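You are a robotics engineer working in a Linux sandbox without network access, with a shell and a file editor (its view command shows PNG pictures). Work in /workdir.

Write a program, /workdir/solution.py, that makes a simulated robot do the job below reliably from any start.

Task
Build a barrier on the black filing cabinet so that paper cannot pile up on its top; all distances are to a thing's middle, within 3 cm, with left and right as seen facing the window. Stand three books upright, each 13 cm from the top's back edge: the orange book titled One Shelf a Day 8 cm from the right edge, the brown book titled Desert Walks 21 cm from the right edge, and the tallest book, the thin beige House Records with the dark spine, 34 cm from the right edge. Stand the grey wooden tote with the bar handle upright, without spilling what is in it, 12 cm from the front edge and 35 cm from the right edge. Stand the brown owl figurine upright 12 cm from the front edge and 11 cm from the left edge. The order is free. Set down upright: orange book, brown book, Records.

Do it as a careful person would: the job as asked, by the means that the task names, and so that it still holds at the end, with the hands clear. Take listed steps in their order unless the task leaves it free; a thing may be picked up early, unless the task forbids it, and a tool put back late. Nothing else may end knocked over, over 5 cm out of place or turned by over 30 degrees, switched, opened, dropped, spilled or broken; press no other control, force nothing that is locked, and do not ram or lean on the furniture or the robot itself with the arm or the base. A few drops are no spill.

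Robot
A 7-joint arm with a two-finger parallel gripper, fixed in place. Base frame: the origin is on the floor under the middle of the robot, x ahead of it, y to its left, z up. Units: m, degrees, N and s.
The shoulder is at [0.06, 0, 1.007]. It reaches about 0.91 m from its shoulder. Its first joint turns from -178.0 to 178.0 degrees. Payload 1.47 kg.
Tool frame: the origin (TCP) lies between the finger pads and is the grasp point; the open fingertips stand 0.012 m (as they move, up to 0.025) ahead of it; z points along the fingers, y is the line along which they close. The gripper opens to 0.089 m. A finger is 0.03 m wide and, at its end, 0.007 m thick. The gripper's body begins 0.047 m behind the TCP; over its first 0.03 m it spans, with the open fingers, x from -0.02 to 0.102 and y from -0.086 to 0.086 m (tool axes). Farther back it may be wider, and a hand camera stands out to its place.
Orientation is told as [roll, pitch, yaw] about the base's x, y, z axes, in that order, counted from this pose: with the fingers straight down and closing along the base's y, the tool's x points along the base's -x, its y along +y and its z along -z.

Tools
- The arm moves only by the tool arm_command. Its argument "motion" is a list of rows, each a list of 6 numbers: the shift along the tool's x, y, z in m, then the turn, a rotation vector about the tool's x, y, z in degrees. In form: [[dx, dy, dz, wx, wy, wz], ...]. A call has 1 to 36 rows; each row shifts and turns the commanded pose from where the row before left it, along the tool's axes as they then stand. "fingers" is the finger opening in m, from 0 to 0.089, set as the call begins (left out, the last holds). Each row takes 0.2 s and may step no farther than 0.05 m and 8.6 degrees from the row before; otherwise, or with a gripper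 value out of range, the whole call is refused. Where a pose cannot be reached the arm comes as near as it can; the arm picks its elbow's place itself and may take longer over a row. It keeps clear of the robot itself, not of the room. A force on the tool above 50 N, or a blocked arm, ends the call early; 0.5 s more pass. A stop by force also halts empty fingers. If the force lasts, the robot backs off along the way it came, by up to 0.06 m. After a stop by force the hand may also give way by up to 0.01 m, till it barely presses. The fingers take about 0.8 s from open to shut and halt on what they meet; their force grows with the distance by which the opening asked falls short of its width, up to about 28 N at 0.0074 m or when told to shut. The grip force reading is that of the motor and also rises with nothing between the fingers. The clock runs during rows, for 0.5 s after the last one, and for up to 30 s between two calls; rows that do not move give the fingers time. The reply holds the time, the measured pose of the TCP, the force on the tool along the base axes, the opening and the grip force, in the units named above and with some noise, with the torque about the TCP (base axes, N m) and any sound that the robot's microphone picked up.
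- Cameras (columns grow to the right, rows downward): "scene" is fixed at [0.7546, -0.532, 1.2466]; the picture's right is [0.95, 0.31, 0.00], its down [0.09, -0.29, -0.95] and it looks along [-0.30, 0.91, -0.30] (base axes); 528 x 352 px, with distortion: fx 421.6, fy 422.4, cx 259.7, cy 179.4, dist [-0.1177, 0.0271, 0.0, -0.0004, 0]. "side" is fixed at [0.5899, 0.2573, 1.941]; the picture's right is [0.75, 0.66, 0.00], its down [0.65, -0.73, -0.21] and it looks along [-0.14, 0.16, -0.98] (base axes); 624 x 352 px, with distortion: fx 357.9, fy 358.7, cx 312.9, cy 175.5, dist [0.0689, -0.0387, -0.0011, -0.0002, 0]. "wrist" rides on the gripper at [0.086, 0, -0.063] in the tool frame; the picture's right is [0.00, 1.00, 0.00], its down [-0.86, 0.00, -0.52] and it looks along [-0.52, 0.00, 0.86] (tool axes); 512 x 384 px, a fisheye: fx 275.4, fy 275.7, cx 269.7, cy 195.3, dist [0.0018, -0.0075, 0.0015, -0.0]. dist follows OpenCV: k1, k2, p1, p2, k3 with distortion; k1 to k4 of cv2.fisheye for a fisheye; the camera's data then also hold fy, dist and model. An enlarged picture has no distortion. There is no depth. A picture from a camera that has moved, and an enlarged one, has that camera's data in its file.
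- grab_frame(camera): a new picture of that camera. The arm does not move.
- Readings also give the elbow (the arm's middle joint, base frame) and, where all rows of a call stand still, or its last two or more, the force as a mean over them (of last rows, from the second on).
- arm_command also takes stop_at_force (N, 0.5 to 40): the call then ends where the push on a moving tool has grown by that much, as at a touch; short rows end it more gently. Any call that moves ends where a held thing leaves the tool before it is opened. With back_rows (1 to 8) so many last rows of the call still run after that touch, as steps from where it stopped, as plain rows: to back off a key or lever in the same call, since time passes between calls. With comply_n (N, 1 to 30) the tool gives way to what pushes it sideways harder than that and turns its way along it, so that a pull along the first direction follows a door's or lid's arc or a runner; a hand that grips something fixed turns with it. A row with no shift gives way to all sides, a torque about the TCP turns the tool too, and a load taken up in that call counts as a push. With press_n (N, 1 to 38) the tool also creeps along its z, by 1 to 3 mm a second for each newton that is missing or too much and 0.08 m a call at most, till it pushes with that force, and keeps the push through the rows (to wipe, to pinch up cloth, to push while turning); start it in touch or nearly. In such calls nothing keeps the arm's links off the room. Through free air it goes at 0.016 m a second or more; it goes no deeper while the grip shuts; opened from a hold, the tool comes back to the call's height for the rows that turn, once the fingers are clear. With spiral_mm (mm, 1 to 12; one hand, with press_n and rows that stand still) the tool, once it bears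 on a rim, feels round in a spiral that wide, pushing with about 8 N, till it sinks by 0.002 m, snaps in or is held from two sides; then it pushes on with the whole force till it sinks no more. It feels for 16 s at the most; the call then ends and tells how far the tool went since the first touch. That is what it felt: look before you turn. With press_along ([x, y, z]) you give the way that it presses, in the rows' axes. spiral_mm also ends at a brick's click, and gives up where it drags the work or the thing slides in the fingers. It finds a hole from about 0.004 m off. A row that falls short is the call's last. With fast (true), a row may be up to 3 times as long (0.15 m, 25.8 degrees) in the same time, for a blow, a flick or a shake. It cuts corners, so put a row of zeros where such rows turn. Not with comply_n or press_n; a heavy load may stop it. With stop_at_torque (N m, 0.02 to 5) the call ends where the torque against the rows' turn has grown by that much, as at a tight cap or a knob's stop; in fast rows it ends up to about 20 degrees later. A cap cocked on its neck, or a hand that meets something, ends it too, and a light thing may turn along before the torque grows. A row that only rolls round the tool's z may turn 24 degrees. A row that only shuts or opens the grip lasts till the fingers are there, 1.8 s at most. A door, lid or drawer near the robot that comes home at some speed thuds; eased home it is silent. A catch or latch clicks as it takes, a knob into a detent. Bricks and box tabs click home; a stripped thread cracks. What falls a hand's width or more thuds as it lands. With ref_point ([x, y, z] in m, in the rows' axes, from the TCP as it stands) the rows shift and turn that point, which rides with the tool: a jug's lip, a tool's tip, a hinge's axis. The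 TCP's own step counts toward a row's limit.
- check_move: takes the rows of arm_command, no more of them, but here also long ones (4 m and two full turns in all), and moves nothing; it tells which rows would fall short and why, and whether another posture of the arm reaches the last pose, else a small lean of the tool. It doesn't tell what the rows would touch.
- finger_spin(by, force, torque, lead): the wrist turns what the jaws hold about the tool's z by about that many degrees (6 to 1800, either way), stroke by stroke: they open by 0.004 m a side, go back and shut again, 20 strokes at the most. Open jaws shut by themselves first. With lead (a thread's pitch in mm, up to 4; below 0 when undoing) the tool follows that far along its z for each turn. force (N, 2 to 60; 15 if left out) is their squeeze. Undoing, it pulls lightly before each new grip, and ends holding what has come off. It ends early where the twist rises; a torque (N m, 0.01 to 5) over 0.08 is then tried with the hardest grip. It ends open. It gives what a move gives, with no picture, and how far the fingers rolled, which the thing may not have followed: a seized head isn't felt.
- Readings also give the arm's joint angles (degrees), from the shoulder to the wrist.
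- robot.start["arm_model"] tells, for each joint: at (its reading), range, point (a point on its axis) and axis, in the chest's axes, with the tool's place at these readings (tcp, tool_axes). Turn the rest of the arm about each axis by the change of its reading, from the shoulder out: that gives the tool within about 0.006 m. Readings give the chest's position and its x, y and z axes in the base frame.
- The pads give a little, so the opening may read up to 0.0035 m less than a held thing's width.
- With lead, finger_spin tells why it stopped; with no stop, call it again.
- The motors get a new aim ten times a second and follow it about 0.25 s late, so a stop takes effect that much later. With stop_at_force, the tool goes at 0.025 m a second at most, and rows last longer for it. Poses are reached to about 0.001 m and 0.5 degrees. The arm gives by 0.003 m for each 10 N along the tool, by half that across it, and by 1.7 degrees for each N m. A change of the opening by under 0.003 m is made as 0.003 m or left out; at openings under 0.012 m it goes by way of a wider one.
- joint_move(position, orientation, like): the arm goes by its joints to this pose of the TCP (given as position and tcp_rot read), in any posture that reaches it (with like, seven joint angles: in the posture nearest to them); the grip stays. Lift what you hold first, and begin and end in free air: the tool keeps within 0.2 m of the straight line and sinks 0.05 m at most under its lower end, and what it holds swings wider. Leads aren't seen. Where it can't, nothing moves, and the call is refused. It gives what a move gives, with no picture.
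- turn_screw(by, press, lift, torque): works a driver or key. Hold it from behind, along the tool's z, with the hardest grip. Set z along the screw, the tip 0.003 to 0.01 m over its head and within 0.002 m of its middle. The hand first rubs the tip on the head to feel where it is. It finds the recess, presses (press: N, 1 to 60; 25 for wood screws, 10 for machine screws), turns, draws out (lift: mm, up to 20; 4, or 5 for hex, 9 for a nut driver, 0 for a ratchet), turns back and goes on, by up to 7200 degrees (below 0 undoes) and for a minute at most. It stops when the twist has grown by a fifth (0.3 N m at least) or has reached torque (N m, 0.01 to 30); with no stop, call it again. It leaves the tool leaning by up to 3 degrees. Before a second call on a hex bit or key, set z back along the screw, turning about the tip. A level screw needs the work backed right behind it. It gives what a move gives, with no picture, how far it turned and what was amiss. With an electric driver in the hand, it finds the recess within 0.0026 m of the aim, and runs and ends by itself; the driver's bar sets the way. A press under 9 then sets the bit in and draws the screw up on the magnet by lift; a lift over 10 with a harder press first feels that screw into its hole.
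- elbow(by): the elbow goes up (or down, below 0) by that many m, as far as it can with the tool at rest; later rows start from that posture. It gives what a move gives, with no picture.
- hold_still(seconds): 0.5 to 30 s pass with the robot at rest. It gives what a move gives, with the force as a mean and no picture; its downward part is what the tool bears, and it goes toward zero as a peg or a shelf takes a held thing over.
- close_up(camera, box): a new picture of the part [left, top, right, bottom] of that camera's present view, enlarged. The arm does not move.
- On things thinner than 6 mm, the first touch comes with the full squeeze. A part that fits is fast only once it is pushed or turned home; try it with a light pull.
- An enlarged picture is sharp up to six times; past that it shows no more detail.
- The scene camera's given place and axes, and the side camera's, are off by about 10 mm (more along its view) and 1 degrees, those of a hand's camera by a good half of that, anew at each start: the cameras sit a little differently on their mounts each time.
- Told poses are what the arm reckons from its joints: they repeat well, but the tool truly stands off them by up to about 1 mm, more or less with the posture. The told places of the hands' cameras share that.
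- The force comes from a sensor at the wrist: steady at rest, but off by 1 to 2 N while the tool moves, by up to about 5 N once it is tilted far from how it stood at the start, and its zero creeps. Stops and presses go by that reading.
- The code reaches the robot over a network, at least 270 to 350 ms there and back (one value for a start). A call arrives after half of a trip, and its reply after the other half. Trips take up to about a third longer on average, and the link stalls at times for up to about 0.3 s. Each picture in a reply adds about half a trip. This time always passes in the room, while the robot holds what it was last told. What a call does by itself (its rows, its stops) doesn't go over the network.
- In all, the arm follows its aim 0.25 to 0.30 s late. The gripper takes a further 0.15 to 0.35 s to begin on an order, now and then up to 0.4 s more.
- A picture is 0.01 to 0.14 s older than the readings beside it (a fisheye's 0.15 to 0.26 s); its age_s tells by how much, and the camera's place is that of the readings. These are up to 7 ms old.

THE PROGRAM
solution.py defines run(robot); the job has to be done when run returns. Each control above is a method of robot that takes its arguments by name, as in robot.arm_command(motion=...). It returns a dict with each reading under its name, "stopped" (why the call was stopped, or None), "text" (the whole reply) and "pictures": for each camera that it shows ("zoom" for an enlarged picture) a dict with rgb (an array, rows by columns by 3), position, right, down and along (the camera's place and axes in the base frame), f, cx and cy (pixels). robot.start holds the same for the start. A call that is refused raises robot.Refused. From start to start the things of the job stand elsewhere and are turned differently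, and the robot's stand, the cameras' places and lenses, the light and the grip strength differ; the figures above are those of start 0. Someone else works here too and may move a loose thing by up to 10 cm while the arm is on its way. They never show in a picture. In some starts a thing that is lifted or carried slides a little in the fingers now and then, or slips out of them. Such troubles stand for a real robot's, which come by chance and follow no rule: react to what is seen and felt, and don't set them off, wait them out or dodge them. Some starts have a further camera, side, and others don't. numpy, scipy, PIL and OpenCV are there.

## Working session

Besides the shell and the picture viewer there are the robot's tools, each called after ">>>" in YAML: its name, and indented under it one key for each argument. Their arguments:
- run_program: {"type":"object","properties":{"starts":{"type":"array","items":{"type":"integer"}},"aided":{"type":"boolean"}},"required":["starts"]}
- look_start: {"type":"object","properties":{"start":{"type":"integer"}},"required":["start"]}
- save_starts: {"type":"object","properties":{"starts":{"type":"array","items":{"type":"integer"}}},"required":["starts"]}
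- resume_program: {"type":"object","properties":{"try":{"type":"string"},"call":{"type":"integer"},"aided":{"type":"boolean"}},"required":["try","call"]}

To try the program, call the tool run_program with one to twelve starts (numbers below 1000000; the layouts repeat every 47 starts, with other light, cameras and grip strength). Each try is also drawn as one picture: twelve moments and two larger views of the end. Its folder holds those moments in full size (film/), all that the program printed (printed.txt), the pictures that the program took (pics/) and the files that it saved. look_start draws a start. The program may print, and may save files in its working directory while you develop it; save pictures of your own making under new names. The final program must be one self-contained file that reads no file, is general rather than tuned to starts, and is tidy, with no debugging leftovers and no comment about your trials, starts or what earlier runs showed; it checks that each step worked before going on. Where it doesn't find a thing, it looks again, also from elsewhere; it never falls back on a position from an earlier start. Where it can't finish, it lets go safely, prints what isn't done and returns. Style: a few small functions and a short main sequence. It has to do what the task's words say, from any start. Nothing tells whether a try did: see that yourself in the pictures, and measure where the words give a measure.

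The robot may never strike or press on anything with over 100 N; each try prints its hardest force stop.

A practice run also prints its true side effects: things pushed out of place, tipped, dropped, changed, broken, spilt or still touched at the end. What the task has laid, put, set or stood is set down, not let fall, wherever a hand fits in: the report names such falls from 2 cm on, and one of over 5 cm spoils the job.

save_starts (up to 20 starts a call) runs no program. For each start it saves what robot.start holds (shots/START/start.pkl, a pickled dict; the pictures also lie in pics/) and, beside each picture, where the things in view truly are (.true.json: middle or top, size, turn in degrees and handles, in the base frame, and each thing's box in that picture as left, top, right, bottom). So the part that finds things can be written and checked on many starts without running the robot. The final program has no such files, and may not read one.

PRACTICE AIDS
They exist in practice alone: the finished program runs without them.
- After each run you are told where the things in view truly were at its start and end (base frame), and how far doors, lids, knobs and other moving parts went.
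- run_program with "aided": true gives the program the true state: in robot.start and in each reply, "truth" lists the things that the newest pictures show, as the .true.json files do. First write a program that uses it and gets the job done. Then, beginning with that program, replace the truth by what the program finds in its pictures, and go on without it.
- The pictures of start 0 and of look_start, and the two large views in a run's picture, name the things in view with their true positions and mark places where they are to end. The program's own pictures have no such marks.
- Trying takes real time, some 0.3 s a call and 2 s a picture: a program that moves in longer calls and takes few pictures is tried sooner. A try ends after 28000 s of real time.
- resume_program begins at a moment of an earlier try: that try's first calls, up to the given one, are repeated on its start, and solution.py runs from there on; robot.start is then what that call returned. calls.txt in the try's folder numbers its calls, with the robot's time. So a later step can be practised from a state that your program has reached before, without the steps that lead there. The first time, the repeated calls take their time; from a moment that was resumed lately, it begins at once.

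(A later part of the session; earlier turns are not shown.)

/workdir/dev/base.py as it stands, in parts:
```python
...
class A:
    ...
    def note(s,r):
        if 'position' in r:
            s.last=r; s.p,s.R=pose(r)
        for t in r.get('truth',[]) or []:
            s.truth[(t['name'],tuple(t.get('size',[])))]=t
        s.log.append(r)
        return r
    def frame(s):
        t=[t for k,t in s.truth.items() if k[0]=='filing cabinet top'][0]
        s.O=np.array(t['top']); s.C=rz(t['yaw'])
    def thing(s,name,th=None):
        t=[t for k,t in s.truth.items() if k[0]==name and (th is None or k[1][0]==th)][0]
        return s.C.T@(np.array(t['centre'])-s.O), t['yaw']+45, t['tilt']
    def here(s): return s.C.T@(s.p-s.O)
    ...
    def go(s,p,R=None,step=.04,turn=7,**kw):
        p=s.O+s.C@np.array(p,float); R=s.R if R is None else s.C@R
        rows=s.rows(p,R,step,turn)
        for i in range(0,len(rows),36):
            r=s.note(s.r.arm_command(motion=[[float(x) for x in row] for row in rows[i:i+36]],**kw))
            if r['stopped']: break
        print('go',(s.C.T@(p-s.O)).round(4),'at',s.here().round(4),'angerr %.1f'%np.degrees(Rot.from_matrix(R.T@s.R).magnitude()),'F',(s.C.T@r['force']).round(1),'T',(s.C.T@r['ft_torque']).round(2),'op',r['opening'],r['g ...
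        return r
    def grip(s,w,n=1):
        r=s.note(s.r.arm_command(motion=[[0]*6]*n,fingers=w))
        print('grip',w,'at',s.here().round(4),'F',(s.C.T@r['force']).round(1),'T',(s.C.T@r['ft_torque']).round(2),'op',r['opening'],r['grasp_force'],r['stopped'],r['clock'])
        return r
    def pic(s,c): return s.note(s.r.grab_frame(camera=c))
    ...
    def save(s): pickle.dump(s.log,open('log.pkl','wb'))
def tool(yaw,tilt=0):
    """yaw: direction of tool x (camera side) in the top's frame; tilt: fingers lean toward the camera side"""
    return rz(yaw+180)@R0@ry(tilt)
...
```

```bash
cd /workdir; cat > dev/e3.py <<'E'
NAMES={'orange':('hardback book',.034),'brown':('hardback book',.028),'grey1':('hardback book',.03),'grey2':('hardback book',.022),'record':('record book',None),'tote':('wooden tote',None),'owl':('owl figurine',None),'wball':('wooden ball',None),'gball':('glass float ball',None),'wedge':('granite wedge',None)}
def links(S,p,R):
    z=R[:,2]; f=(p-S)/np.linalg.norm(p-S)
    for _ in range(8):
        n=f-z*(f@z); n/=np.linalg.norm(n)
        W=p-.247*z-.076*n
        d=W-S; L=np.linalg.norm(d); e=d/L
        up=np.array([0,0,1.])-e*e[2]; up/=np.linalg.norm(up)
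        a=np.clip((L*L+.2976**2-.351**2)/(2*L),-.2976,.2976)
        E=S+a*e+np.sqrt(.2976**2-a*a)*up
        g=(W-E)/np.linalg.norm(W-E); h=up-g*(g@up); h/=np.linalg.norm(h)
        f=g*.9753-h*.2207
    return L
old={}
def show(a,cam='wrist'):
    a.pic(cam)
    for n,k in NAMES.items():
        try: p,y,t=a.thing(*k)
        except IndexError: continue
        if n not in old or np.abs(old[n][0]-p).max()>.002 or old[n][2]!=t:
            print('    *',n,p.round(3),y,t); old[n]=(p,y,t)
def get(a,n): return a.thing(*NAMES[n])
def mint(a,pts,lo=10):
    S=a.C.T@(np.array([.06,0,1.007])-a.O)
    for t in range(lo,45,2):
        if all(links(S,np.array(p),tool(90,t))<.632 for p in pts): return t
    return 44
def lift(a,h=.012):
    a.grip(0.0)
    a.go(a.here()+[0,0,h],step=.004)
def down(a,w,up=.05):
    a.go(a.here()-[0,0,.04],stop_at_force=4,step=.004)
    a.grip(w)
    a.go(a.here()-up*(a.C.T@a.R)[:,2])
def run(robot):
    try: main(robot)
    finally: pass
def main(robot):
    a=A(robot); a.frame()
    a.go(a.here()*[1,1,0]+[0,0,.45])
    if robot.start['joint angles'][6]>0:
        a.go(a.here(),tool(330))
    a.go([.05,-.1,.46],tool(90,20))
    show(a)
    print('ORANGE')
    o=get(a,'orange')[0]
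    t=mint(a,[(.3,.11,.25),(o[0],o[1],.25)]); R=tool(90,t); print('tilt',t)
    a.go([o[0],o[1]-.05,.36],R,fingers=.06); show(a)
    a.go([o[0],o[1]-.01,.30],R); show(a)
    o,oy,_=get(a,'orange'); b=get(a,'brown')[0]
    if np.linalg.norm(o-b)<.05:
        u=b[0]+.0335
        a.go([u,o[1],.28],R)
        a.go([u,o[1],.25],R,stop_at_force=2,step=.002)
        z=a.here()[2]
        a.go([u,o[1],z+.0015],R)
        a.go([u+.027,o[1],z+.0015],R,step=.003)
        a.go([u+.027,o[1],.230],R,step=.005,stop_at_force=8)
    else:
        R=tool(90+oy,t); a.go([*o[:2],.3],R); a.go([*o[:2],.23],R,stop_at_force=8)
    lift(a,.016); show(a)
    a.go([.3,.11,.246],tool(90,t),step=.015); show(a)
    down(a,.07,.07); show(a)
    print('BROWN')
    b=get(a,'brown')[0]
    a.go([b[0],b[1]-.03,.32],tool(90,t),fingers=.056); show(a)
    b,by,_=get(a,'brown')
    t=mint(a,[(.17,.11,.25),(b[0],b[1],.25)]); R=tool(90+by,t)
    a.go([*b[:2],.29],R); a.go([*b[:2],.226],R,stop_at_force=8)
    lift(a); show(a)
    a.go([.17,.11,.238],tool(90,t),step=.015); show(a)
    down(a,.07,.07); show(a)
    print('OWL')
    a.go([.17,-.05,.42],tool(90,10),fingers=.089); show(a)
    w=get(a,'owl')[0]
    R=tool(0,-20)
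    a.go([max(w[0],.14),w[1],.42],R); show(a)
    w=get(a,'owl')[0]
    a.go(w*[1,1,0]+[0,0,.058]-.12*R[:,2],R); show(a)
    w=get(a,'owl')[0]
    a.go(w*[1,1,0]+[0,0,.058]-.12*R[:,2],R)
    a.go(w*[1,1,0]+[0,0,.058],R,stop_at_force=8)
    lift(a); show(a)
    a.go([.14,-.1,.07],R,step=.02)
    a.go([.13,-.1,.07],tool(90,0),step=.02) if False else None
    a.go([.14,-.1,.07],tool(0,0),step=.02) if False else None
    a.go([.14,-.12,.058],R,step=.02,stop_at_force=4)
    a.grip(.089); a.go(a.here()-.1*R[:,2]); show(a)
    R=tool(90,0)
    w=get(a,'owl')[0]
    a.go([*w[:2],.16],R); a.go([*w[:2],.058],R,stop_at_force=8); lift(a); show(a)
    a.go([.3,-.12,.07],R,step=.02); down(a,.089,.1); show(a)
    a.go([.25,-.12,.42],R)
    print('TOTE')
    T,ty,_=get(a,'tote'); R=tool(ty,0)
    a.go([*T[:2],.42],R); show(a)
    T,ty,_=get(a,'tote'); R=tool(ty,0)
    a.go([*T[:2],.42],R)
    a.go([*T[:2],.335],R,stop_at_force=8); lift(a,.015); show(a,'side')
    a.go([.08,-.135,.35],tool(0,0),step=.012); show(a,'side')
    down(a,.089,.08); show(a)
    print('RECORD')
    r=get(a,'record')[0]
    t=mint(a,[(r[0],r[1],.31)]); R=tool(90,t)
    a.go([r[0],r[1]-.1,.40],R,fingers=.06); show(a)
    r,ry_,_=get(a,'record'); R=tool(90+ry_,t)
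    a.go(r*[1,1,0]+[0,0,.288]-.05*R[:,2],R); a.go(r*[1,1,0]+[0,0,.288],R,stop_at_force=8); lift(a); show(a)
    a.go([r[0],-.1,.3],R,step=.015); show(a,'side')
    down(a,.06,.08); show(a,'side')
    a.save()
E
cat dev/base.py dev/e3.py > solution.py
```

```text
(no output)
```

>>> run_program:
  starts: [0,4,11,12]
  aided: true

```text
start 0: the program ran to its end; ended at 174 s after 87 calls; force stops 0; side effects: none; picture: runs/006_start0/film.png
truly, at the start (base frame, m): hardback book middle [0.483, 0.478, 0.904], turned -45.0 degrees; filing cabinet top top [0.449, 0.386, 0.78], turned -45.0 degrees; hardback book middle [0.462, 0.503, 0.902], turned -45.0 degrees; record book middle [0.357, 0.623, 0.932], turned -45.0 degrees; wooden tote middle [0.249, 0.405, 0.955], turned -53.0 degrees; owl figurine middle [0.488, 0.149, 0.831], turned 170.0 degrees; hang tag middle [0.329, 0.3, 1.08], turned to 0.0 degrees (shut -80.0, open 80.0); wooden ball middle [0.299, 0.374, 0.837], turned -15.0 degrees
truly, at the end (base frame, m): hardback book middle [0.739, 0.254, 0.904], turned -45.0 degrees; filing cabinet top top [0.449, 0.386, 0.78], turned -45.0 degrees; hardback book middle [0.648, 0.342, 0.902], turned -45.0 degrees; record book middle [0.217, 0.479, 0.932], turned -45.0 degrees; wooden tote middle [0.41, 0.235, 0.955], turned -45.0 degrees; owl figurine middle [0.576, 0.088, 0.831], turned 170.0 degrees; hardback book middle [0.391, 0.575, 0.903], turned -45.0 degrees; hardback book middle [0.41, 0.555, 0.903], turned -45.0 degrees; glass float ball middle [0.379, 0.296, 0.837], turned -3.0 degrees; granite wedge middle [0.303, 0.694, 0.794], turned -45.0 degrees; hang tag middle [0.503, 0.141, 1.08], turned to -0.4 degrees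 (shut -80.0, open 80.0)
truly, parts that move: hang tag turns from -80 (shut) to 80 (open) degrees: 0 at the start, -0.7 to 0.1 on the way, -0.4 at the end; fourth blind slat turns from 0 (shut) to 85 (open) degrees: 0 at the start, 0 to 0 on the way, 0 at the end; fifth blind slat turns from 0 (shut) to 85 (open) degrees: 0 at the start, 0 to 0 on the way, 0 at the end; third blind slat turns from 0 (shut) to 85 (open) degrees: 0 at the start, 0 to 0 on the way, 0 at the end; sixth blind slat turns from 0 (shut) to 85 (open) degrees: 0 at the start, 0 to 0 on the way, 0 at the end; second blind slat turns from 0 (shut) to 85 (open) degrees: 0 at the start, 0 to 0 on the way, 0 at the end; first blind slat turns from 0 (shut) to 85 (open) degrees: 0 at the start, 0 to 0 on the way, 0 at the end; upper file drawer slides from 0 (shut) to 360 (open) mm: 0 at the start, 0 to 0 on the way, 0 at the end
 * gball [ 0.016 -0.115  0.068] 42.0 7
go [ 0.0786 -0.1359  0.3097] at [ 0.0789 -0.1355  0.3391] angerr 0.1 F [  0.6   0.4 -12.9] T [-0.08  0.15 -0.02] op 0.0216 27.7 stopped in row 5: the force on the tool changed by as much as was asked; the commanded pose now lies on the row's line, as far along as the tool got [36.6, -10.5, -2.4, 103.2, -0.4, 87.3, 79.6] 142.2
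grip 0.089 at [ 0.0788 -0.1354  0.3393] F [0.5 0.5 0. ] T [-0.08  0.06  0.01] op 0.0884 0.1 None 144.8
go [ 0.0791 -0.136   0.4193] at [ 0.0788 -0.1364  0.419 ] angerr 0.1 F [ 0.5  0.4 -0.1] T [-0.07  0.07 -0.02] op 0.0884 0.1 None [35.8, -6.3, -1.9, 85.4, 0.1, 100.5, 78.9] 146.3
    * tote [ 0.079 -0.134  0.175] 0.0 0
    * wball [ 0.126 -0.113  0.057] 29.0 9
    * gball [ 0.014 -0.113  0.057] 42.0 7
RECORD
go [-0.2326  0.0025  0.4   ] at [-0.2325  0.0028  0.3984] angerr 0.5 F [0.3 0.8 0.2] T [-0.13  0.04  0.01] op 0.0595 0.0 None [55.8, 17.6, 20.0, 64.8, -13.8, 84.9, 29.0] 150.6
go [-0.2326  0.0887  0.3361] at [-0.2323  0.0893  0.3365] angerr 0.2 F [0.3 0.6 0. ] T [-0.08  0.04  0.01] op 0.0595 0.1 None [58.0, 35.7, 17.9, 48.2, -17.6, 83.2, 26.4] 153.4
go [-0.2326  0.1025  0.288 ] at [-0.2335  0.1022  0.2881] angerr 0.5 F [0.5 0.5 0.3] T [-0.11  0.08  0.01] op 0.0595 0.1 None [56.0, 35.0, 18.1, 57.7, -17.2, 74.1, 26.9] 157.1
grip 0.0 at [-0.2333  0.1023  0.2884] F [0.8 0.5 0.3] T [-0.08  0.07 -0.04] op 0.0208 27.8 None 158.9
go [-0.2333  0.1023  0.3004] at [-0.2332  0.1018  0.2994] angerr 0.1 F [ 0.3  0.3 -8.2] T [-0.06  0.06  0.01] op 0.0208 27.5 None [56.4, 35.7, 18.0, 54.7, -17.2, 76.4, 26.5] 161.4
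    * record [-0.233  0.103  0.164] 0.0 0
go [-0.2326 -0.1     0.3   ] at [-0.2331 -0.0986  0.2994] angerr 0.5 F [ 0.4  0.4 -8.3] T [-0.07  0.07  0.  ] op 0.0208 27.9 None [52.1, -6.4, 22.1, 109.4, -6.3, 63.1, 31.9] 166.4
    * record [-0.232 -0.099  0.164] 0.0 1
go [-0.2331 -0.0986  0.2594] at [-0.2333 -0.0987  0.2883] angerr 0.2 F [ 0.3 -0.6 -5. ] T [ 0.01  0.   -0.03] op 0.0208 27.7 stopped in row 6: the force on the tool changed by as much as was asked; the commanded pose now lies on the row's line, as far along as the tool got [52.0, -6.5, 22.3, 111.3, -6.4, 61.0, 32.2] 169.0
grip 0.06 at [-0.2333 -0.0987  0.2884] F [0.4 0.5 0.2] T [-0.1   0.06  0.  ] op 0.0595 0.0 None 171.5
go [-0.2338 -0.1208  0.3653] at [-0.233  -0.1217  0.3646] angerr 0.2 F [ 0.4  0.8 -0.5] T [-0.1   0.06  0.01] op 0.0595 0.1 None [52.0, -9.9, 22.7, 102.1, -4.7, 73.1, 30.9] 173.0
    * record [-0.23  -0.098  0.152] 0.0 0

start 4: the program ran to its end; ended at 176 s after 88 calls; force stops 0; side effects: none; picture: runs/006_start4/film.png
truly, at the start (base frame, m): hardback book middle [0.448, 0.513, 0.904], turned -45.0 degrees; filing cabinet top top [0.413, 0.421, 0.78], turned -45.0 degrees; hardback book middle [0.427, 0.538, 0.902], turned -45.0 degrees; record book middle [0.321, 0.658, 0.932], turned -45.0 degrees; wooden tote middle [0.214, 0.441, 0.955], turned -53.0 degrees; owl figurine middle [0.534, 0.131, 0.831], turned -126.0 degrees; hang tag middle [0.294, 0.335, 1.08], turned to 0.0 degrees (shut -80.0, open 80.0)
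truly, at the end (base frame, m): hardback book middle [0.702, 0.288, 0.904], turned -45.0 degrees; filing cabinet top top [0.413, 0.421, 0.78], turned -45.0 degrees; hardback book middle [0.613, 0.378, 0.902], turned -45.0 degrees; record book middle [0.178, 0.516, 0.932], turned -45.0 degrees; wooden tote middle [0.375, 0.268, 0.955], turned -45.0 degrees; owl figurine middle [0.541, 0.126, 0.831], turned -126.0 degrees; hardback book middle [0.356, 0.61, 0.903], turned -45.0 degrees; hardback book middle [0.375, 0.59, 0.903], turned -45.0 degrees; granite wedge middle [0.268, 0.729, 0.794], turned -45.0 degrees; hang tag middle [0.468, 0.175, 1.08], turned to -0.4 degrees (shut -80.0, open 80.0)
truly, parts that move: hang tag turns from -80 (shut) to 80 (open) degrees: 0 at the start, -0.4 to 0 on the way, -0.4 at the end; fourth blind slat turns from 0 (shut) to 85 (open) degrees: 0 at the start, 0 to 0 on the way, 0 at the end; fifth blind slat turns from 0 (shut) to 85 (open) degrees: 0 at the start, 0 to 0 on the way, 0 at the end; third blind slat turns from 0 (shut) to 85 (open) degrees: 0 at the start, 0 to 0 on the way, 0 at the end; sixth blind slat turns from 0 (shut) to 85 (open) degrees: 0 at the start, 0 to 0 on the way, 0 at the end; second blind slat turns from 0 (shut) to 85 (open) degrees: 0 at the start, 0 to 0 on the way, 0 at the end; first blind slat turns from 0 (shut) to 85 (open) degrees: 0 at the start, 0 to 0 on the way, 0 at the end; upper file drawer slides from 0 (shut) to 360 (open) mm: 0 at the start, 0 to 0 on the way, 0 at the end
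  0.072] 48.0 33
go [ 0.0805 -0.1348  0.3094] at [ 0.0803 -0.1348  0.3351] angerr 0.4 F [ -0.1   0.1 -11.6] T [ 0.06 -0.13 -0.05] op 0.0217 28.2 stopped in row 7: the force on the tool changed by as much as was asked; the commanded pose now lies on the row's line, as far along as the tool got [-21.7, -21.1, 50.1, 104.8, 15.9, 89.0, 71.2] 147.1
grip 0.089 at [ 0.0803 -0.1348  0.3356] F [-0.3  0.1  0.3] T [-0.02 -0.05 -0.01] op 0.0889 0.1 None 149.1
go [ 0.0805 -0.1349  0.4156] at [ 0.0809 -0.1349  0.4149] angerr 0.1 F [-0.2  0.2  0.2] T [-0.04 -0.02 -0.01] op 0.0889 0.1 None [-23.2, -13.9, 52.2, 87.0, 11.4, 101.3, 75.6] 150.4
    * tote [ 0.081 -0.135  0.175] 0.0 0
    * wball [ 0.197 -0.115  0.057] 136.0 83
    * gball [ 0.103 -0.115  0.057] 156.0 94
RECORD
go [-0.2326  0.0025  0.4   ] at [-0.2333  0.0016  0.3996] angerr 0.1 F [0.3 0.4 0.9] T [-0.11  0.04  0.  ] op 0.0597 0.1 None [34.9, 30.8, 68.1, 62.2, -43.8, 89.7, 45.8] 154.7
go [-0.2326  0.0854  0.335 ] at [-0.2335  0.0851  0.335 ] angerr 0.5 F [ 0.1 -0.2  0.6] T [-0.01  0.02  0.01] op 0.0597 0.1 None [46.2, 44.4, 59.0, 48.4, -51.0, 86.8, 40.7] 157.6
go [-0.2326  0.1025  0.288 ] at [-0.232   0.1022  0.2875] angerr 0.2 F [0.3 0.  0.7] T [-0.04  0.05  0.03] op 0.0597 0.1 None [42.8, 47.4, 60.7, 54.1, -53.9, 81.5, 43.4] 160.4
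grip 0.0 at [-0.2321  0.1021  0.2879] F [0.2 0.4 2.3] T [-0.05  0.08  0.05] op 0.0209 27.9 None 163.2
go [-0.2321  0.1021  0.2999] at [-0.2321  0.1025  0.2992] angerr 0.2 F [-0.1 -0.  -6.6] T [-0.08  0.01 -0.01] op 0.0209 27.6 None [44.8, 47.6, 60.0, 50.6, -53.7, 83.5, 42.2] 164.9
    * record [-0.232  0.103  0.163] 0.0 0
go [-0.2326 -0.1     0.3   ] at [-0.2321 -0.1009  0.2995] angerr 0.2 F [ 0.4  0.2 -7.7] T [-0.08  0.04  0.02] op 0.0209 28.0 None [-11.8, 20.2, 105.0, 106.3, -36.9, 68.4, 57.7] 169.2
    * record [-0.233 -0.1    0.164] 0.0 0
go [-0.2321 -0.1009  0.2595] at [-0.2331 -0.1001  0.2881] angerr 0.1 F [ 0.5 -0.6 -5.8] T [0.09 0.16 0.07] op 0.0209 27.7 stopped in row 6: the force on the tool changed by as much as was asked; the commanded pose now lies on the row's line, as far along as the tool got [-11.5, 20.1, 104.0, 107.8, -37.3, 66.5, 58.1] 171.8
grip 0.06 at [-0.2329 -0.1003  0.2883] F [ 0.4 -0.1  0.8] T [-0.04  0.07  0.02] op 0.0597 0.1 None 173.6
go [-0.2328 -0.1276  0.3635] at [-0.2321 -0.1276  0.3634] angerr 0.2 F [ 0.4 -0.2  0.2] T [-0.01  0.06  0.01] op 0.0597 0.0 None [-16.6, 21.5, 115.7, 99.7, -36.0, 78.7, 57.6] 174.9
    * record [-0.233 -0.099  0.152] 0.0 0

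start 11: the program ran to its end; ended at 167 s after 87 calls; force stops 0; side effects: none; picture: runs/006_start11/film.png
truly, at the start (base frame, m): hardback book middle [0.448, 0.584, 0.904], turned -45.0 degrees; filing cabinet top top [0.413, 0.492, 0.78], turned -45.0 degrees; hardback book middle [0.427, 0.609, 0.902], turned -45.0 degrees; record book middle [0.321, 0.729, 0.932], turned -45.0 degrees; wooden tote middle [0.214, 0.511, 0.955], turned -53.0 degrees; owl figurine middle [0.454, 0.27, 0.831], turned -77.0 degrees; hang tag middle [0.294, 0.406, 1.08], turned to 0.0 degrees (shut -80.0, open 80.0)
truly, at the end (base frame, m): hardback book middle [0.705, 0.36, 0.904], turned -45.0 degrees; filing cabinet top top [0.413, 0.492, 0.78], turned -45.0 degrees; hardback book middle [0.612, 0.449, 0.902], turned -45.0 degrees; record book middle [0.177, 0.586, 0.932], turned -45.0 degrees; wooden tote middle [0.375, 0.34, 0.955], turned -45.0 degrees; owl figurine middle [0.541, 0.194, 0.831], turned -77.0 degrees; hardback book middle [0.356, 0.681, 0.903], turned -45.0 degrees; hardback book middle [0.375, 0.661, 0.903], turned -45.0 degrees; glass float ball middle [0.306, 0.435, 0.837], turned -12.0 degrees; wooden ball middle [0.374, 0.37, 0.837], turned -23.0 degrees; hang tag middle [0.468, 0.246, 1.08], turned to -0.4 degrees (shut -80.0, open 80.0); granite wedge middle [0.268, 0.8, 0.794], turned -45.0 degrees
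truly, parts that move: hang tag turns from -80 (shut) to 80 (open) degrees: 0 at the start, -0.8 to 0 on the way, -0.4 at the end; fourth blind slat turns from 0 (shut) to 85 (open) degrees: 0 at the start, 0 to 0 on the way, 0 at the end; fifth blind slat turns from 0 (shut) to 85 (open) degrees: 0 at the start, 0 to 0 on the way, 0 at the end; third blind slat turns from 0 (shut) to 85 (open) degrees: 0 at the start, 0 to 0 on the way, 0 at the end; sixth blind slat turns from 0 (shut) to 85 (open) degrees: 0 at the start, 0 to 0 on the way, 0 at the end; second blind slat turns from 0 (shut) to 85 (open) degrees: 0 at the start, 0 to 0 on the way, 0 at the end; first blind slat turns from 0 (shut) to 85 (open) degrees: 0 at the start, 0 to 0 on the way, 0 at the end; upper file drawer slides from 0 (shut) to 360 (open) mm: 0 at the start, 0 to 0 on the way, 0 at the end
all [-0.034 -0.116  0.071] 34.0 59
go [ 0.0798 -0.1351  0.309 ] at [ 0.08   -0.1346  0.3354] angerr 0.7 F [ -0.1   0.1 -13.2] T [-0.01 -0.06 -0.01] op 0.0216 27.8 stopped in row 6: the force on the tool changed by as much as was asked; the commanded pose now lies on the row's line, as far along as the tool got [45.2, -2.4, 1.9, 95.3, 0.4, 86.9, 91.7] 137.4
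grip 0.089 at [ 0.0799 -0.1351  0.3345] F [0.4 0.4 0.4] T [-0.05  0.06  0.  ] op 0.0887 0.0 None 139.8
go [ 0.0798 -0.1358  0.4145] at [ 0.0797 -0.1357  0.415 ] angerr 0.0 F [0.1 0.1 0. ] T [-0.02  0.02 -0.01] op 0.0887 0.1 None [44.8, 2.2, 2.7, 76.5, -0.2, 100.9, 92.2] 141.3
    * tote [ 0.081 -0.134  0.175] 0.0 0
    * wball [ 0.059 -0.114  0.057] 22.0 78
    * gball [-0.035 -0.116  0.057] 33.0 59
RECORD
go [-0.2326  0.0025  0.4   ] at [-0.2328  0.003   0.3995] angerr 0.3 F [0.3 0.3 0.2] T [-0.03  0.01  0.07] op 0.0599 0.0 None [64.8, 23.0, 21.5, 66.1, -32.4, 65.5, 44.3] 145.5
go [-0.2326  0.0731  0.3285] at [-0.2325  0.074   0.3302] angerr 0.2 F [-0.1  0.1  0.2] T [-0.01 -0.01  0.04] op 0.0599 0.1 None [64.7, 35.8, 19.2, 58.2, -34.6, 59.4, 43.1] 148.2
go [-0.2326  0.1025  0.288 ] at [-0.2321  0.1027  0.287 ] angerr 0.2 F [-0.1  0.4  0.2] T [-0.04 -0.01  0.04] op 0.0599 0.1 None [64.9, 42.1, 18.0, 54.8, -35.6, 56.1, 43.0] 151.9
grip 0.0 at [-0.2325  0.1027  0.2872] F [-0.1  0.4  0.4] T [-0.08 -0.04  0.09] op 0.0212 28.0 None 153.7
go [-0.2325  0.1027  0.2992] at [-0.2326  0.103   0.2985] angerr 0.1 F [ 0.5  0.4 -8.1] T [-0.06 -0.    0.08] op 0.0212 27.8 None [65.4, 42.8, 18.0, 51.8, -35.1, 58.3, 41.7] 155.6
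    * record [-0.233  0.104  0.163] 0.0 0
go [-0.2326 -0.1     0.3   ] at [-0.2326 -0.1005  0.2995] angerr 0.1 F [-0.1  0.8 -8.1] T [-0.09 -0.04  0.03] op 0.0209 28.0 None [63.2, 3.1, 22.2, 106.6, -33.1, 46.4, 58.2] 159.8
    * record [-0.233 -0.1    0.165] 0.0 0
go [-0.2326 -0.1005  0.2595] at [-0.233  -0.1009  0.2873] angerr 0.2 F [-0.1  0.2 -6.3] T [0.11 0.04 0.09] op 0.0209 27.5 stopped in row 6: the force on the tool changed by as much as was asked; the commanded pose now lies on the row's line, as far along as the tool got [63.1, 3.4, 22.3, 108.1, -34.1, 44.9, 59.4] 162.5
grip 0.06 at [-0.2329 -0.1008  0.2873] F [-0.   0.6  0. ] T [-0.06 -0.    0.05] op 0.0596 0.0 None 164.3
go [-0.2328 -0.1482  0.3517] at [-0.2318 -0.1467  0.3512] angerr 0.1 F [-0.   0.6  0.1] T [-0.06 -0.01  0.04] op 0.0596 0.0 None [64.1, -5.1, 24.1, 107.1, -28.0, 53.2, 55.7] 166.4
    * record [-0.233 -0.1    0.152] 0.0 0

start 12: the program ran to its end; ended at 166 s after 87 calls; force stops 0; side effects: none; picture: runs/006_start12/film.png
truly, at the start (base frame, m): hardback book middle [0.518, 0.513, 0.904], turned -45.0 degrees; filing cabinet top top [0.484, 0.421, 0.78], turned -45.0 degrees; hardback book middle [0.498, 0.538, 0.902], turned -45.0 degrees; record book middle [0.392, 0.658, 0.932], turned -45.0 degrees; wooden tote middle [0.285, 0.441, 0.955], turned -53.0 degrees; owl figurine middle [0.605, 0.053, 0.831], turned 154.0 degrees; hang tag middle [0.364, 0.335, 1.08], turned to 0.0 degrees (shut -80.0, open 80.0); glass float ball middle [0.268, 0.497, 0.837], turned -15.0 degrees; wooden ball middle [0.334, 0.41, 0.837], turned -15.0 degrees
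truly, at the end (base frame, m): hardback book middle [0.775, 0.29, 0.904], turned -44.0 degrees; filing cabinet top top [0.484, 0.421, 0.78], turned -45.0 degrees; hardback book middle [0.682, 0.38, 0.902], turned -45.0 degrees; record book middle [0.25, 0.515, 0.932], turned -45.0 degrees; wooden tote middle [0.44, 0.276, 0.955], turned -45.0 degrees; owl figurine middle [0.61, 0.125, 0.831], turned 154.0 degrees; hardback book middle [0.427, 0.61, 0.903], turned -45.0 degrees; hardback book middle [0.446, 0.59, 0.903], turned -45.0 degrees; hang tag middle [0.534, 0.182, 1.08], turned to -0.5 degrees (shut -80.0, open 80.0); glass float ball middle [0.467, 0.278, 0.837], turned 81.0 degrees; granite wedge middle [0.338, 0.729, 0.794], turned -45.0 degrees
truly, parts that move: hang tag turns from -80 (shut) to 80 (open) degrees: 0 at the start, -0.5 to 0.1 on the way, -0.5 at the end; fifth blind slat turns from 0 (shut) to 85 (open) degrees: 0 at the start, 0 to 0 on the way, 0 at the end; sixth blind slat turns from 0 (shut) to 85 (open) degrees: 0 at the start, 0 to 0 on the way, 0 at the end; fourth blind slat turns from 0 (shut) to 85 (open) degrees: 0 at the start, 0 to 0 on the way, 0 at the end; third blind slat turns from 0 (shut) to 85 (open) degrees: 0 at the start, 0 to 0 on the way, 0 at the end; second blind slat turns from 0 (shut) to 85 (open) degrees: 0 at the start, 0 to 0 on the way, 0 at the end; first blind slat turns from 0 (shut) to 85 (open) degrees: 0 at the start, 0 to 0 on the way, 0 at the end; seventh blind slat turns from 0 (shut) to 85 (open) degrees: 0 at the start, 0 to 0 on the way, 0 at the end
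.0798 -0.1341  0.309 ] at [ 0.0798 -0.134   0.3412] angerr 0.5 F [ -0.1   0.1 -13.4] T [-0.04  0.1  -0.01] op 0.0215 27.8 stopped in row 4: the force on the tool changed by as much as was asked; the commanded pose now lies on the row's line, as far along as the tool got [38.9, -0.5, -3.9, 92.1, 0.0, 88.4, 79.9] 136.2
grip 0.089 at [ 0.0795 -0.1345  0.3406] F [-0.1 -0.2  0. ] T [0.02 0.01 0.  ] op 0.0887 0.1 None 138.9
go [ 0.0799 -0.1348  0.4206] at [ 0.0793 -0.1341  0.4201] angerr 0.1 F [ 0.1  0.1 -0.6] T [-0.01  0.02 -0.01] op 0.0887 0.0 None [38.1, 4.9, -3.6, 72.2, 0.7, 102.8, 79.7] 140.2
    * tote [ 0.071 -0.134  0.175] 0.0 0
    * wball [ 0.183 -0.112  0.057] 97.0 86
    * gball [ 0.089 -0.113  0.057] 126.0 103
RECORD
go [-0.2326  0.0025  0.4   ] at [-0.2326  0.0019  0.3991] angerr 0.4 F [-0.1 -0.  -0.3] T [0.03 0.   0.  ] op 0.06 0.1 None [56.6, 17.9, 17.5, 68.7, -17.9, 71.4, 29.2] 145.2
    * wedge [-0.321  0.115  0.014] 0.0 0
go [-0.2326  0.0806  0.3329] at [-0.2326  0.0807  0.3342] angerr 0.2 F [-0.1 -0.1 -0.2] T [ 0.04  0.01 -0.01] op 0.06 0.1 None [57.5, 33.8, 15.8, 56.1, -20.4, 67.8, 27.6] 148.0
go [-0.2326  0.1025  0.288 ] at [-0.2324  0.1027  0.2878] angerr 0.3 F [ 0.1 -0.1 -0.2] T [0.03 0.03 0.02] op 0.06 0.0 None [57.3, 37.8, 15.0, 57.2, -21.3, 62.7, 28.5] 151.0
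grip 0.0 at [-0.2322  0.1027  0.2882] F [0.4 0.2 1.1] T [ 0.1  -0.03  0.03] op 0.0208 28.4 None 153.9
go [-0.2322  0.1027  0.3002] at [-0.2327  0.1022  0.299 ] angerr 0.1 F [-0.4 -0.1 -8.1] T [ 0.04 -0.01 -0.02] op 0.0208 28.2 None [57.8, 38.3, 15.0, 54.4, -21.1, 64.9, 28.0] 155.7
    * record [-0.234  0.103  0.163] 0.0 0
go [-0.2326 -0.1     0.3   ] at [-0.233  -0.0988  0.2993] angerr 0.4 F [-0.1  0.1 -8.4] T [-0.01 -0.01 -0.01] op 0.0208 27.8 None [54.4, -3.7, 19.0, 110.8, -14.4, 50.9, 35.8] 159.9
    * record [-0.233 -0.098  0.164] 0.0 0
go [-0.233  -0.0988  0.2593] at [-0.2324 -0.0994  0.2883] angerr 0.3 F [-0.7  0.7 -5.3] T [ 0.12  0.05 -0.03] op 0.0208 27.9 stopped in row 6: the force on the tool changed by as much as was asked; the commanded pose now lies on the row's line, as far along as the tool got [54.2, -3.8, 19.1, 112.8, -14.7, 48.7, 36.3] 162.4
grip 0.06 at [-0.2324 -0.0993  0.2883] F [-0.3 -0.  -0.2] T [ 0.02 -0.04 -0.02] op 0.0595 0.0 None 164.1
go [-0.2327 -0.1344  0.3602] at [-0.2324 -0.1348  0.3605] angerr 0.0 F [-0.3 -0.1 -0.3] T [ 0.04 -0.03 -0.02] op 0.0595 0.1 None [54.8, -10.4, 19.7, 107.5, -10.8, 59.9, 33.7] 165.6
    * record [-0.232 -0.099  0.152] 0.0 0
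```

```bash
cd /workdir; for s in 0 4 11 12; do echo "=== $s"; grep -E '^\s+\*|^[A-Z]' runs/006_start$s/printed.txt | tr -s ' ' | tr '\n' ' '; echo; done; echo; for s in 0 12; do sed -n '/^TOTE/,/^RECORD/p' runs/006_start$s/printed.txt | grep -v '\*' | sed 's/stopped in.*got//; s/None.*//' | cut -c1-170; done; grep -E '^(grip 0.0 )' -A1 runs/006_start0/printed.txt | sed 's/None.*//' | cut -c1-170
```

```text
=== 0
 * orange [-0.041 0.089 0.124] 0.0 0  * brown [-0.074 0.092 0.122] 0.0 0  * grey1 [-0.147 0.092 0.123] 0.0 0  * grey2 [-0.175 0.093 0.123] 0.0 0  * record [-0.233 0.103 0.152] 0.0 0  * tote [-0.155 -0.128 0.175] -8.0 0  * owl [ 0.195 -0.14 0.051] 215.0 0  * wball [-0.098 -0.115 0.057] 30.0 18 ORANGE  * gball [-0.206 -0.1 0.057] 30.0 18  * wedge [-0.321 0.115 0.014] 0.0 0  * orange [-0.013 0.09 0.141] 0.0 0  * orange [0.3 0.11 0.14] 0.0 1  * orange [0.298 0.112 0.124] 0.0 0 BROWN  * brown [-0.074 0.093 0.133] 0.0 0  * brown [0.171 0.109 0.132] 0.0 0  * brown [0.172 0.11 0.122] 0.0 0 OWL  * owl [ 0.195 -0.14 0.063] 214.0 0  * owl [ 0.139 -0.12 0.051] 215.0 0  * owl [ 0.139 -0.12 0.063] 215.0 0  * owl [ 0.301 -0.121 0.051] 215.0 0 TOTE  * tote [-0.155 -0.128 0.189] -8.0 1  * wball [-0.098 -0.115 0.07 ] 29.0 18  * gball [-0.206 -0.1 0.071] 29.0 18  * tote [ 0.08 -0.136 0.186] 0.0 1  * wball [ 0.128 -0.115 0.068] 29.0 9  * gball [ 0.016 -0.115 0.068] 42.0 7  * tote [ 0.079 -0.134 0.175] 0.0 0  * wball [ 0.126 -0.113 0.057] 29.0 9  * gball [ 0.014 -0.113 0.057] 42.0 7 RECORD  * record [-0.233 0.103 0.164] 0.0 0  * record [-0.232 -0.099 0.164] 0.0 1  * record [-0.23 -0.098 0.152] 0.0 0 
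=== 4
 * orange [-0.04 0.09 0.124] 0.0 0  * brown [-0.073 0.093 0.122] 0.0 0  * grey1 [-0.146 0.093 0.123] 0.0 0  * grey2 [-0.174 0.093 0.123] 0.0 0  * record [-0.233 0.103 0.152] 0.0 0  * tote [-0.155 -0.127 0.175] -8.0 0  * owl [ 0.291 -0.12 0.051] -81.0 0  * wball [-0.098 -0.114 0.057] 30.0 18 ORANGE  * gball [-0.206 -0.098 0.057] 30.0 18  * wedge [-0.32 0.115 0.014] 0.0 0  * orange [-0.012 0.09 0.139] 0.0 0  * orange [0.299 0.111 0.14 ] 0.0 0  * orange [0.298 0.11 0.124] 0.0 0 BROWN  * brown [-0.073 0.094 0.134] 0.0 0  * brown [0.171 0.11 0.135] 0.0 0  * brown [0.172 0.111 0.122] 0.0 0 OWL  * owl [ 0.291 -0.12 0.062] -81.0 0  * owl [ 0.141 -0.12 0.051] -81.0 0  * owl [ 0.141 -0.12 0.063] -81.0 0  * owl [ 0.299 -0.118 0.051] -81.0 0 TOTE  * tote [-0.154 -0.127 0.189] -8.0 0  * wball [-0.098 -0.115 0.071] 30.0 18  * gball [-0.206 -0.099 0.071] 29.0 18  * tote [ 0.081 -0.136 0.189] 0.0 1  * wball [ 0.146 -0.116 0.071] 39.0 30  * gball [ 0.038 -0.116 0.072] 48.0 33  * tote [ 0.081 -0.135 0.175] 0.0 0  * wball [ 0.197 -0.115 0.057] 136.0 83  * gball [ 0.103 -0.115 0.057] 156.0 94 RECORD  * record [-0.232 0.103 0.163] 0.0 0  * record [-0.233 -0.1 0.164] 0.0 0  * record [-0.233 -0.099 0.152] 0.0 0 
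=== 11
 * orange [-0.04 0.09 0.124] 0.0 0  * brown [-0.073 0.093 0.122] 0.0 0  * grey1 [-0.146 0.093 0.123] 0.0 0  * grey2 [-0.174 0.093 0.123] 0.0 0  * record [-0.233 0.103 0.152] 0.0 0  * tote [-0.154 -0.127 0.175] -8.0 0  * owl [ 0.186 -0.128 0.051] -32.0 0  * wball [-0.098 -0.115 0.057] 30.0 18 ORANGE  * gball [-0.205 -0.099 0.057] 30.0 18  * wedge [-0.32 0.115 0.014] 0.0 0  * orange [-0.013 0.091 0.139] 0.0 1  * orange [0.301 0.112 0.14 ] 0.0 1  * orange [0.3 0.113 0.124] 0.0 0 BROWN  * brown [-0.072 0.093 0.133] 0.0 0  * brown [0.171 0.11 0.136] 0.0 0  * brown [0.171 0.11 0.122] 0.0 0 OWL  * owl [ 0.186 -0.128 0.063] -32.0 0  * owl [ 0.139 -0.12 0.051] -32.0 0  * owl [ 0.139 -0.12 0.063] -32.0 0  * owl [ 0.301 -0.12 0.051] -32.0 0 TOTE  * tote [-0.153 -0.127 0.191] -8.0 0  * wball [-0.1 -0.114 0.073] 21.0 12  * gball [-0.207 -0.098 0.072] 25.0 13  * tote [ 0.081 -0.135 0.19 ] 0.0 1  * wball [ 0.06 -0.114 0.072] 24.0 79  * gball [-0.034 -0.116 0.071] 34.0 59  * tote [ 0.081 -0.134 0.175] 0.0 0  * wball [ 0.059 -0.114 0.057] 22.0 78  * gball [-0.035 -0.116 0.057] 33.0 59 RECORD  * record [-0.233 0.104 0.163] 0.0 0  * record [-0.233 -0.1 0.165] 0.0 0  * record [-0.233 -0.1 0.152] 0.0 0 
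=== 12
 * orange [-0.041 0.089 0.124] 0.0 0  * brown [-0.073 0.093 0.122] 0.0 0  * grey1 [-0.146 0.093 0.123] 0.0 0  * grey2 [-0.174 0.093 0.123] 0.0 0  * record [-0.233 0.103 0.152] 0.0 0  * tote [-0.155 -0.127 0.175] -8.0 0  * owl [ 0.346 -0.175 0.051] 199.0 0  * wball [-0.098 -0.114 0.057] 30.0 18  * gball [-0.206 -0.099 0.057] 30.0 18 ORANGE  * orange [-0.014 0.091 0.139] 0.0 1  * orange [0.299 0.114 0.139] 1.0 0  * orange [0.298 0.113 0.124] 1.0 0 BROWN  * brown [-0.074 0.093 0.133] 0.0 0  * brown [0.169 0.111 0.134] 0.0 0  * brown [0.169 0.111 0.122] 0.0 0 OWL  * owl [ 0.344 -0.175 0.063] 199.0 0  * owl [ 0.139 -0.12 0.051] 199.0 0  * owl [ 0.139 -0.12 0.062] 199.0 0  * owl [ 0.298 -0.12 0.051] 199.0 0 TOTE  * tote [-0.155 -0.129 0.189] -8.0 1  * wball [-0.098 -0.117 0.071] 30.0 18  * gball [-0.206 -0.102 0.071] 30.0 18  * tote [ 0.077 -0.135 0.188] 0.0 1  * wball [ 0.191 -0.113 0.068] 107.0 92  * gball [ 0.096 -0.113 0.07 ] 129.0 107  * tote [ 0.071 -0.134 0.175] 0.0 0  * wball [ 0.183 -0.112 0.057] 97.0 86  * gball [ 0.089 -0.113 0.057] 126.0 103 RECORD  * wedge [-0.321 0.115 0.014] 0.0 0  * record [-0.234 0.103 0.163] 0.0 0  * record [-0.233 -0.098 0.164] 0.0 0  * record [-0.232 -0.099 0.152] 0.0 0 

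TOTE
go [-0.1549 -0.128   0.42  ] at [-0.1533 -0.1288  0.419 ] angerr 0.2 F [0.6 0.4 0.1] T [-0.06  0.1  -0.01] op 0.0888 0.1 
go [-0.1549 -0.128   0.42  ] at [-0.1553 -0.1277  0.4203] angerr 0.2 F [ 0.6  0.1 -0.3] T [-0.04  0.08 -0.01] op 0.0888 0.0 
go [-0.1549 -0.128   0.335 ] at [-0.1544 -0.1281  0.3349] angerr 0.3 F [0.2 0.5 0.2] T [-0.08  0.03 -0.02] op 0.0888 0.1 
grip 0.0 at [-0.1543 -0.1281  0.335 ] F [ 0.6 -0.1  0.9] T [-0.24  0.04  0.1 ] op 0.0216 27.7 
go [-0.1543 -0.1281  0.35  ] at [-0.154  -0.1274  0.3499] angerr 0.2 F [  0.6   1.1 -12.5] T [-0.04 -0.02 -0.03] op 0.0216 27.5 
go [ 0.08  -0.135  0.35 ] at [ 0.0786 -0.1359  0.3497] angerr 0.4 F [  0.6   0.4 -13.9] T [-0.08  0.08 -0.03] op 0.0216 27.5 
go [ 0.0786 -0.1359  0.3097] at [ 0.0789 -0.1355  0.3391] angerr 0.1 F [  0.6   0.4 -12.9] T [-0.08  0.15 -0.02] op 0.0216 27.7  [36.6, -10.5, -2.4, 103.2, -0.4, 87.3, 79
grip 0.089 at [ 0.0788 -0.1354  0.3393] F [0.5 0.5 0. ] T [-0.08  0.06  0.01] op 0.0884 0.1 
go [ 0.0791 -0.136   0.4193] at [ 0.0788 -0.1364  0.419 ] angerr 0.1 F [ 0.5  0.4 -0.1] T [-0.07  0.07 -0.02] op 0.0884 0.1 
RECORD
TOTE
go [-0.1549 -0.1266  0.42  ] at [-0.1552 -0.1265  0.4199] angerr 0.4 F [-0.1  0.2 -0.1] T [-0.03 -0.    0.  ] op 0.0887 0.0 
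go [-0.1549 -0.1266  0.42  ] at [-0.1541 -0.1269  0.4206] angerr 0.2 F [ 0.1 -0.2 -0.1] T [0.02 0.02 0.  ] op 0.0887 0.1 
go [-0.1549 -0.1266  0.335 ] at [-0.1552 -0.1262  0.3356] angerr 0.1 F [0.2 0.1 0.2] T [-0.01  0.04  0.  ] op 0.0887 0.1 
grip 0.0 at [-0.1554 -0.1262  0.3349] F [-0.2  1.3  0.1] T [-0.03  0.14 -0.05] op 0.0215 28.4 
go [-0.1554 -0.1262  0.3499] at [-0.1545 -0.1266  0.3496] angerr 0.3 F [  0.4   0.2 -12.2] T [-0.01  0.03 -0.03] op 0.0215 28.1 
go [ 0.08  -0.135  0.35 ] at [ 0.0798 -0.1341  0.349 ] angerr 0.5 F [  0.   -0.1 -14.1] T [-0.03  0.17  0.  ] op 0.0215 27.7 
go [ 0.0798 -0.1341  0.309 ] at [ 0.0798 -0.134   0.3412] angerr 0.5 F [ -0.1   0.1 -13.4] T [-0.04  0.1  -0.01] op 0.0215 27.8  [38.9, -0.5, -3.9, 92.1, 0.0, 88.4, 79.9]
grip 0.089 at [ 0.0795 -0.1345  0.3406] F [-0.1 -0.2  0. ] T [0.02 0.01 0.  ] op 0.0887 0.1 
go [ 0.0799 -0.1348  0.4206] at [ 0.0793 -0.1341  0.4201] angerr 0.1 F [ 0.1  0.1 -0.6] T [-0.01  0.02 -0.01] op 0.0887 0.0 
RECORD
grip 0.0 at [-0.0137  0.0888  0.2293] F [-2.1  0.4 -0.1] T [-0.15  0.36 -0.02] op 0.0341 27.0 
go [-0.0137  0.0888  0.2453] at [-0.0127  0.0885  0.2452] angerr 0.7 F [-0.1  0.7 -7.3] T [-0.11 -0.04 -0.01] op 0.0341 26.8 
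--
grip 0.0 at [-0.0745  0.0913  0.2266] F [0.8 0.5 0.2] T [-0.08  0.04 -0.01] op 0.0279 27.5 
go [-0.0745  0.0913  0.2386] at [-0.0742  0.0921  0.2387] angerr 0.1 F [-0.   0.6 -6.1] T [-0.1  -0.01 -0.01] op 0.0279 27.8 
--
grip 0.0 at [ 0.1955 -0.1399  0.0587] F [0.4 0.6 0. ] T [-0.09  0.02  0.02] op 0.0601 27.2 
go [ 0.1955 -0.1399  0.0707] at [ 0.1961 -0.1394  0.0708] angerr 0.0 F [ 0.1  0.8 -2.9] T [-0.09  0.01  0.02] op 0.0601 27.7 
--
grip 0.0 at [ 0.1384 -0.12    0.0585] F [0.3 0.3 0.3] T [-0.06  0.04 -0.02] op 0.0601 27.6 
go [ 0.1384 -0.12    0.0705] at [ 0.1387 -0.1196  0.07  ] angerr 0.0 F [ 0.4  0.6 -2.9] T [-0.09  0.06 -0.01] op 0.0601 27.8 
--
grip 0.0 at [-0.1543 -0.1281  0.335 ] F [ 0.6 -0.1  0.9] T [-0.24  0.04  0.1 ] op 0.0216 27.7 
go [-0.1543 -0.1281  0.35  ] at [-0.154  -0.1274  0.3499] angerr 0.2 F [  0.6   1.1 -12.5] T [-0.04 -0.02 -0.03] op 0.0216 27.5 
--
grip 0.0 at [-0.2333  0.1023  0.2884] F [0.8 0.5 0.3] T [-0.08  0.07 -0.04] op 0.0208 27.8 
go [-0.2333  0.1023  0.3004] at [-0.2332  0.1018  0.2994] angerr 0.1 F [ 0.3  0.3 -8.2] T [-0.06  0.06  0.01] op 0.0208 27.5 
```

View /workdir/runs/006_start12/film.png

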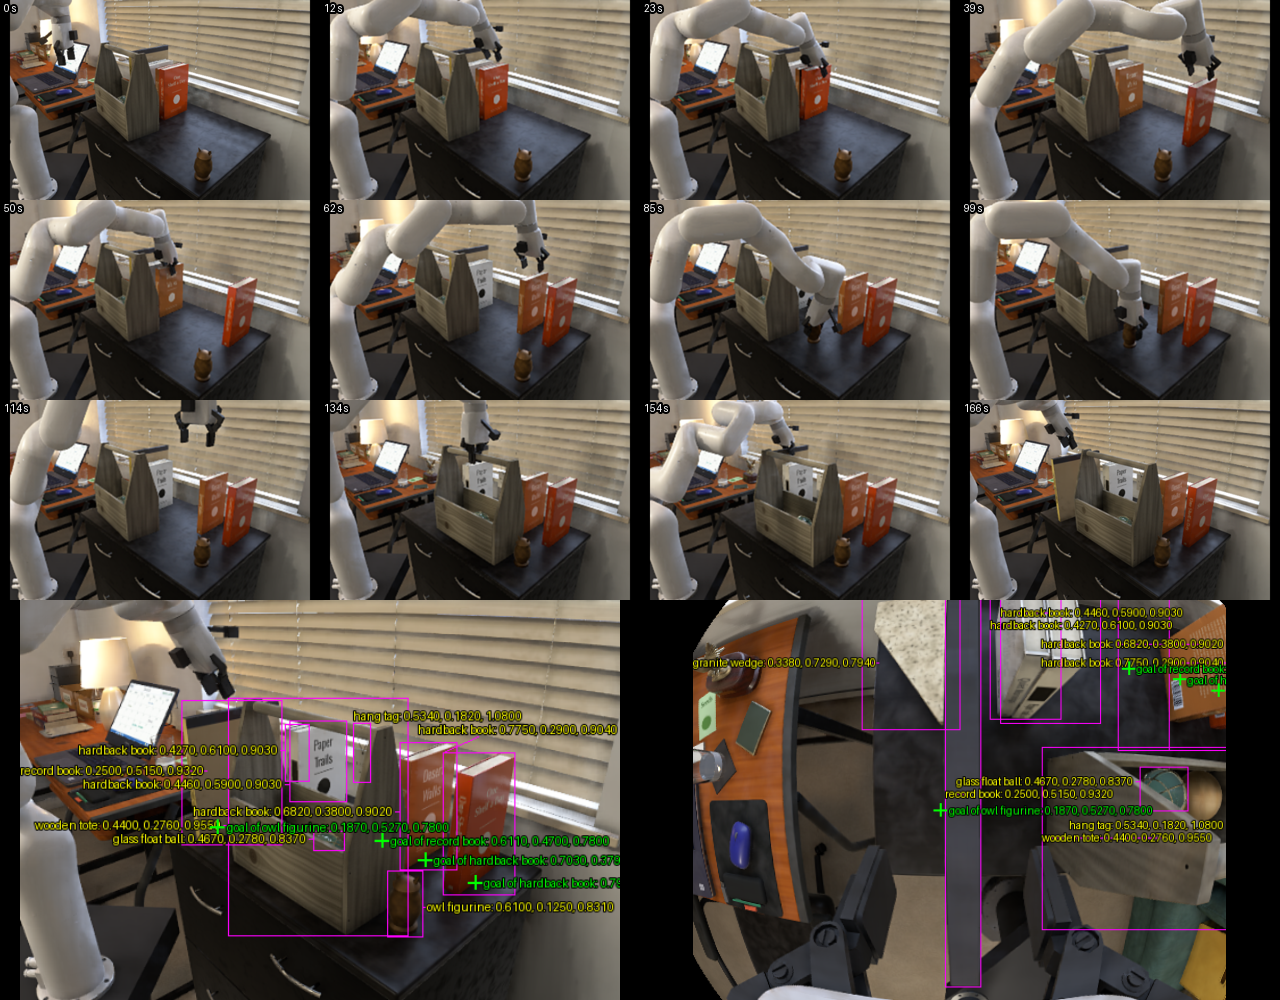

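```bash
cd /workdir; python3 - <<'E'
s=open('dev/e3.py').read()
s=s.replace("""def run(robot):
    try: main(robot)
    finally: pass
""","""_f=open('out.txt','w')
def print(*x): _f.write(' '.join(map(str,x))+'\\n'); _f.flush()
def run(robot):
    a=A(robot); a.frame()
    try: main(robot,a)
    finally: a.save()
def survey(a):
    for p,R in [([.2,-.15,.52],tool(90,30)),([.1,-.16,.45],tool(175,20)),([-.02,-.1,.55],tool(90,30)),([-.05,-.16,.45],tool(5,20)),([-.2,-.12,.52],tool(90,30))]:
        a.go(p,R); show(a)
""")
s=s.replace("""def main(robot):
    a=A(robot); a.frame()
    a.go(a.here()*[1,1,0]+[0,0,.45])
""","""def main(robot,a):
    a.go(a.here()*[1,1,0]+[0,0,.45]); show(a)
""")
s=s.replace("""    a.go([.05,-.1,.46],tool(90,20))
    show(a)
""","""    a.go([.05,-.1,.48],tool(90,20))
    r=a.note(robot.elbow(by=.1)); print(r['text'])
    survey(a)
    a.go([-.05,-.05,.45],tool(90,30))
""")
s=s.replace("def down(a,w,up=.05):\n    a.go(a.here()-[0,0,.04],stop_at_force=4,step=.004)","def down(a,w,up=.05,f=4):\n    a.go(a.here()-[0,0,.04],stop_at_force=f,step=.004)")
s=s.replace("    down(a,.089,.08); show(a)","    down(a,.089,.08,11); show(a)")
s=s.replace("    down(a,.06,.08); show(a,'side')\n    a.save()","    down(a,.06,.08); show(a,'side')\n    a.go([-.2,-.15,.48],fingers=.089)\n    survey(a)")
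open('dev/e4.py','w').write(s)
E
cat dev/base.py dev/e4.py > solution.py
```

```text
(no output)
```

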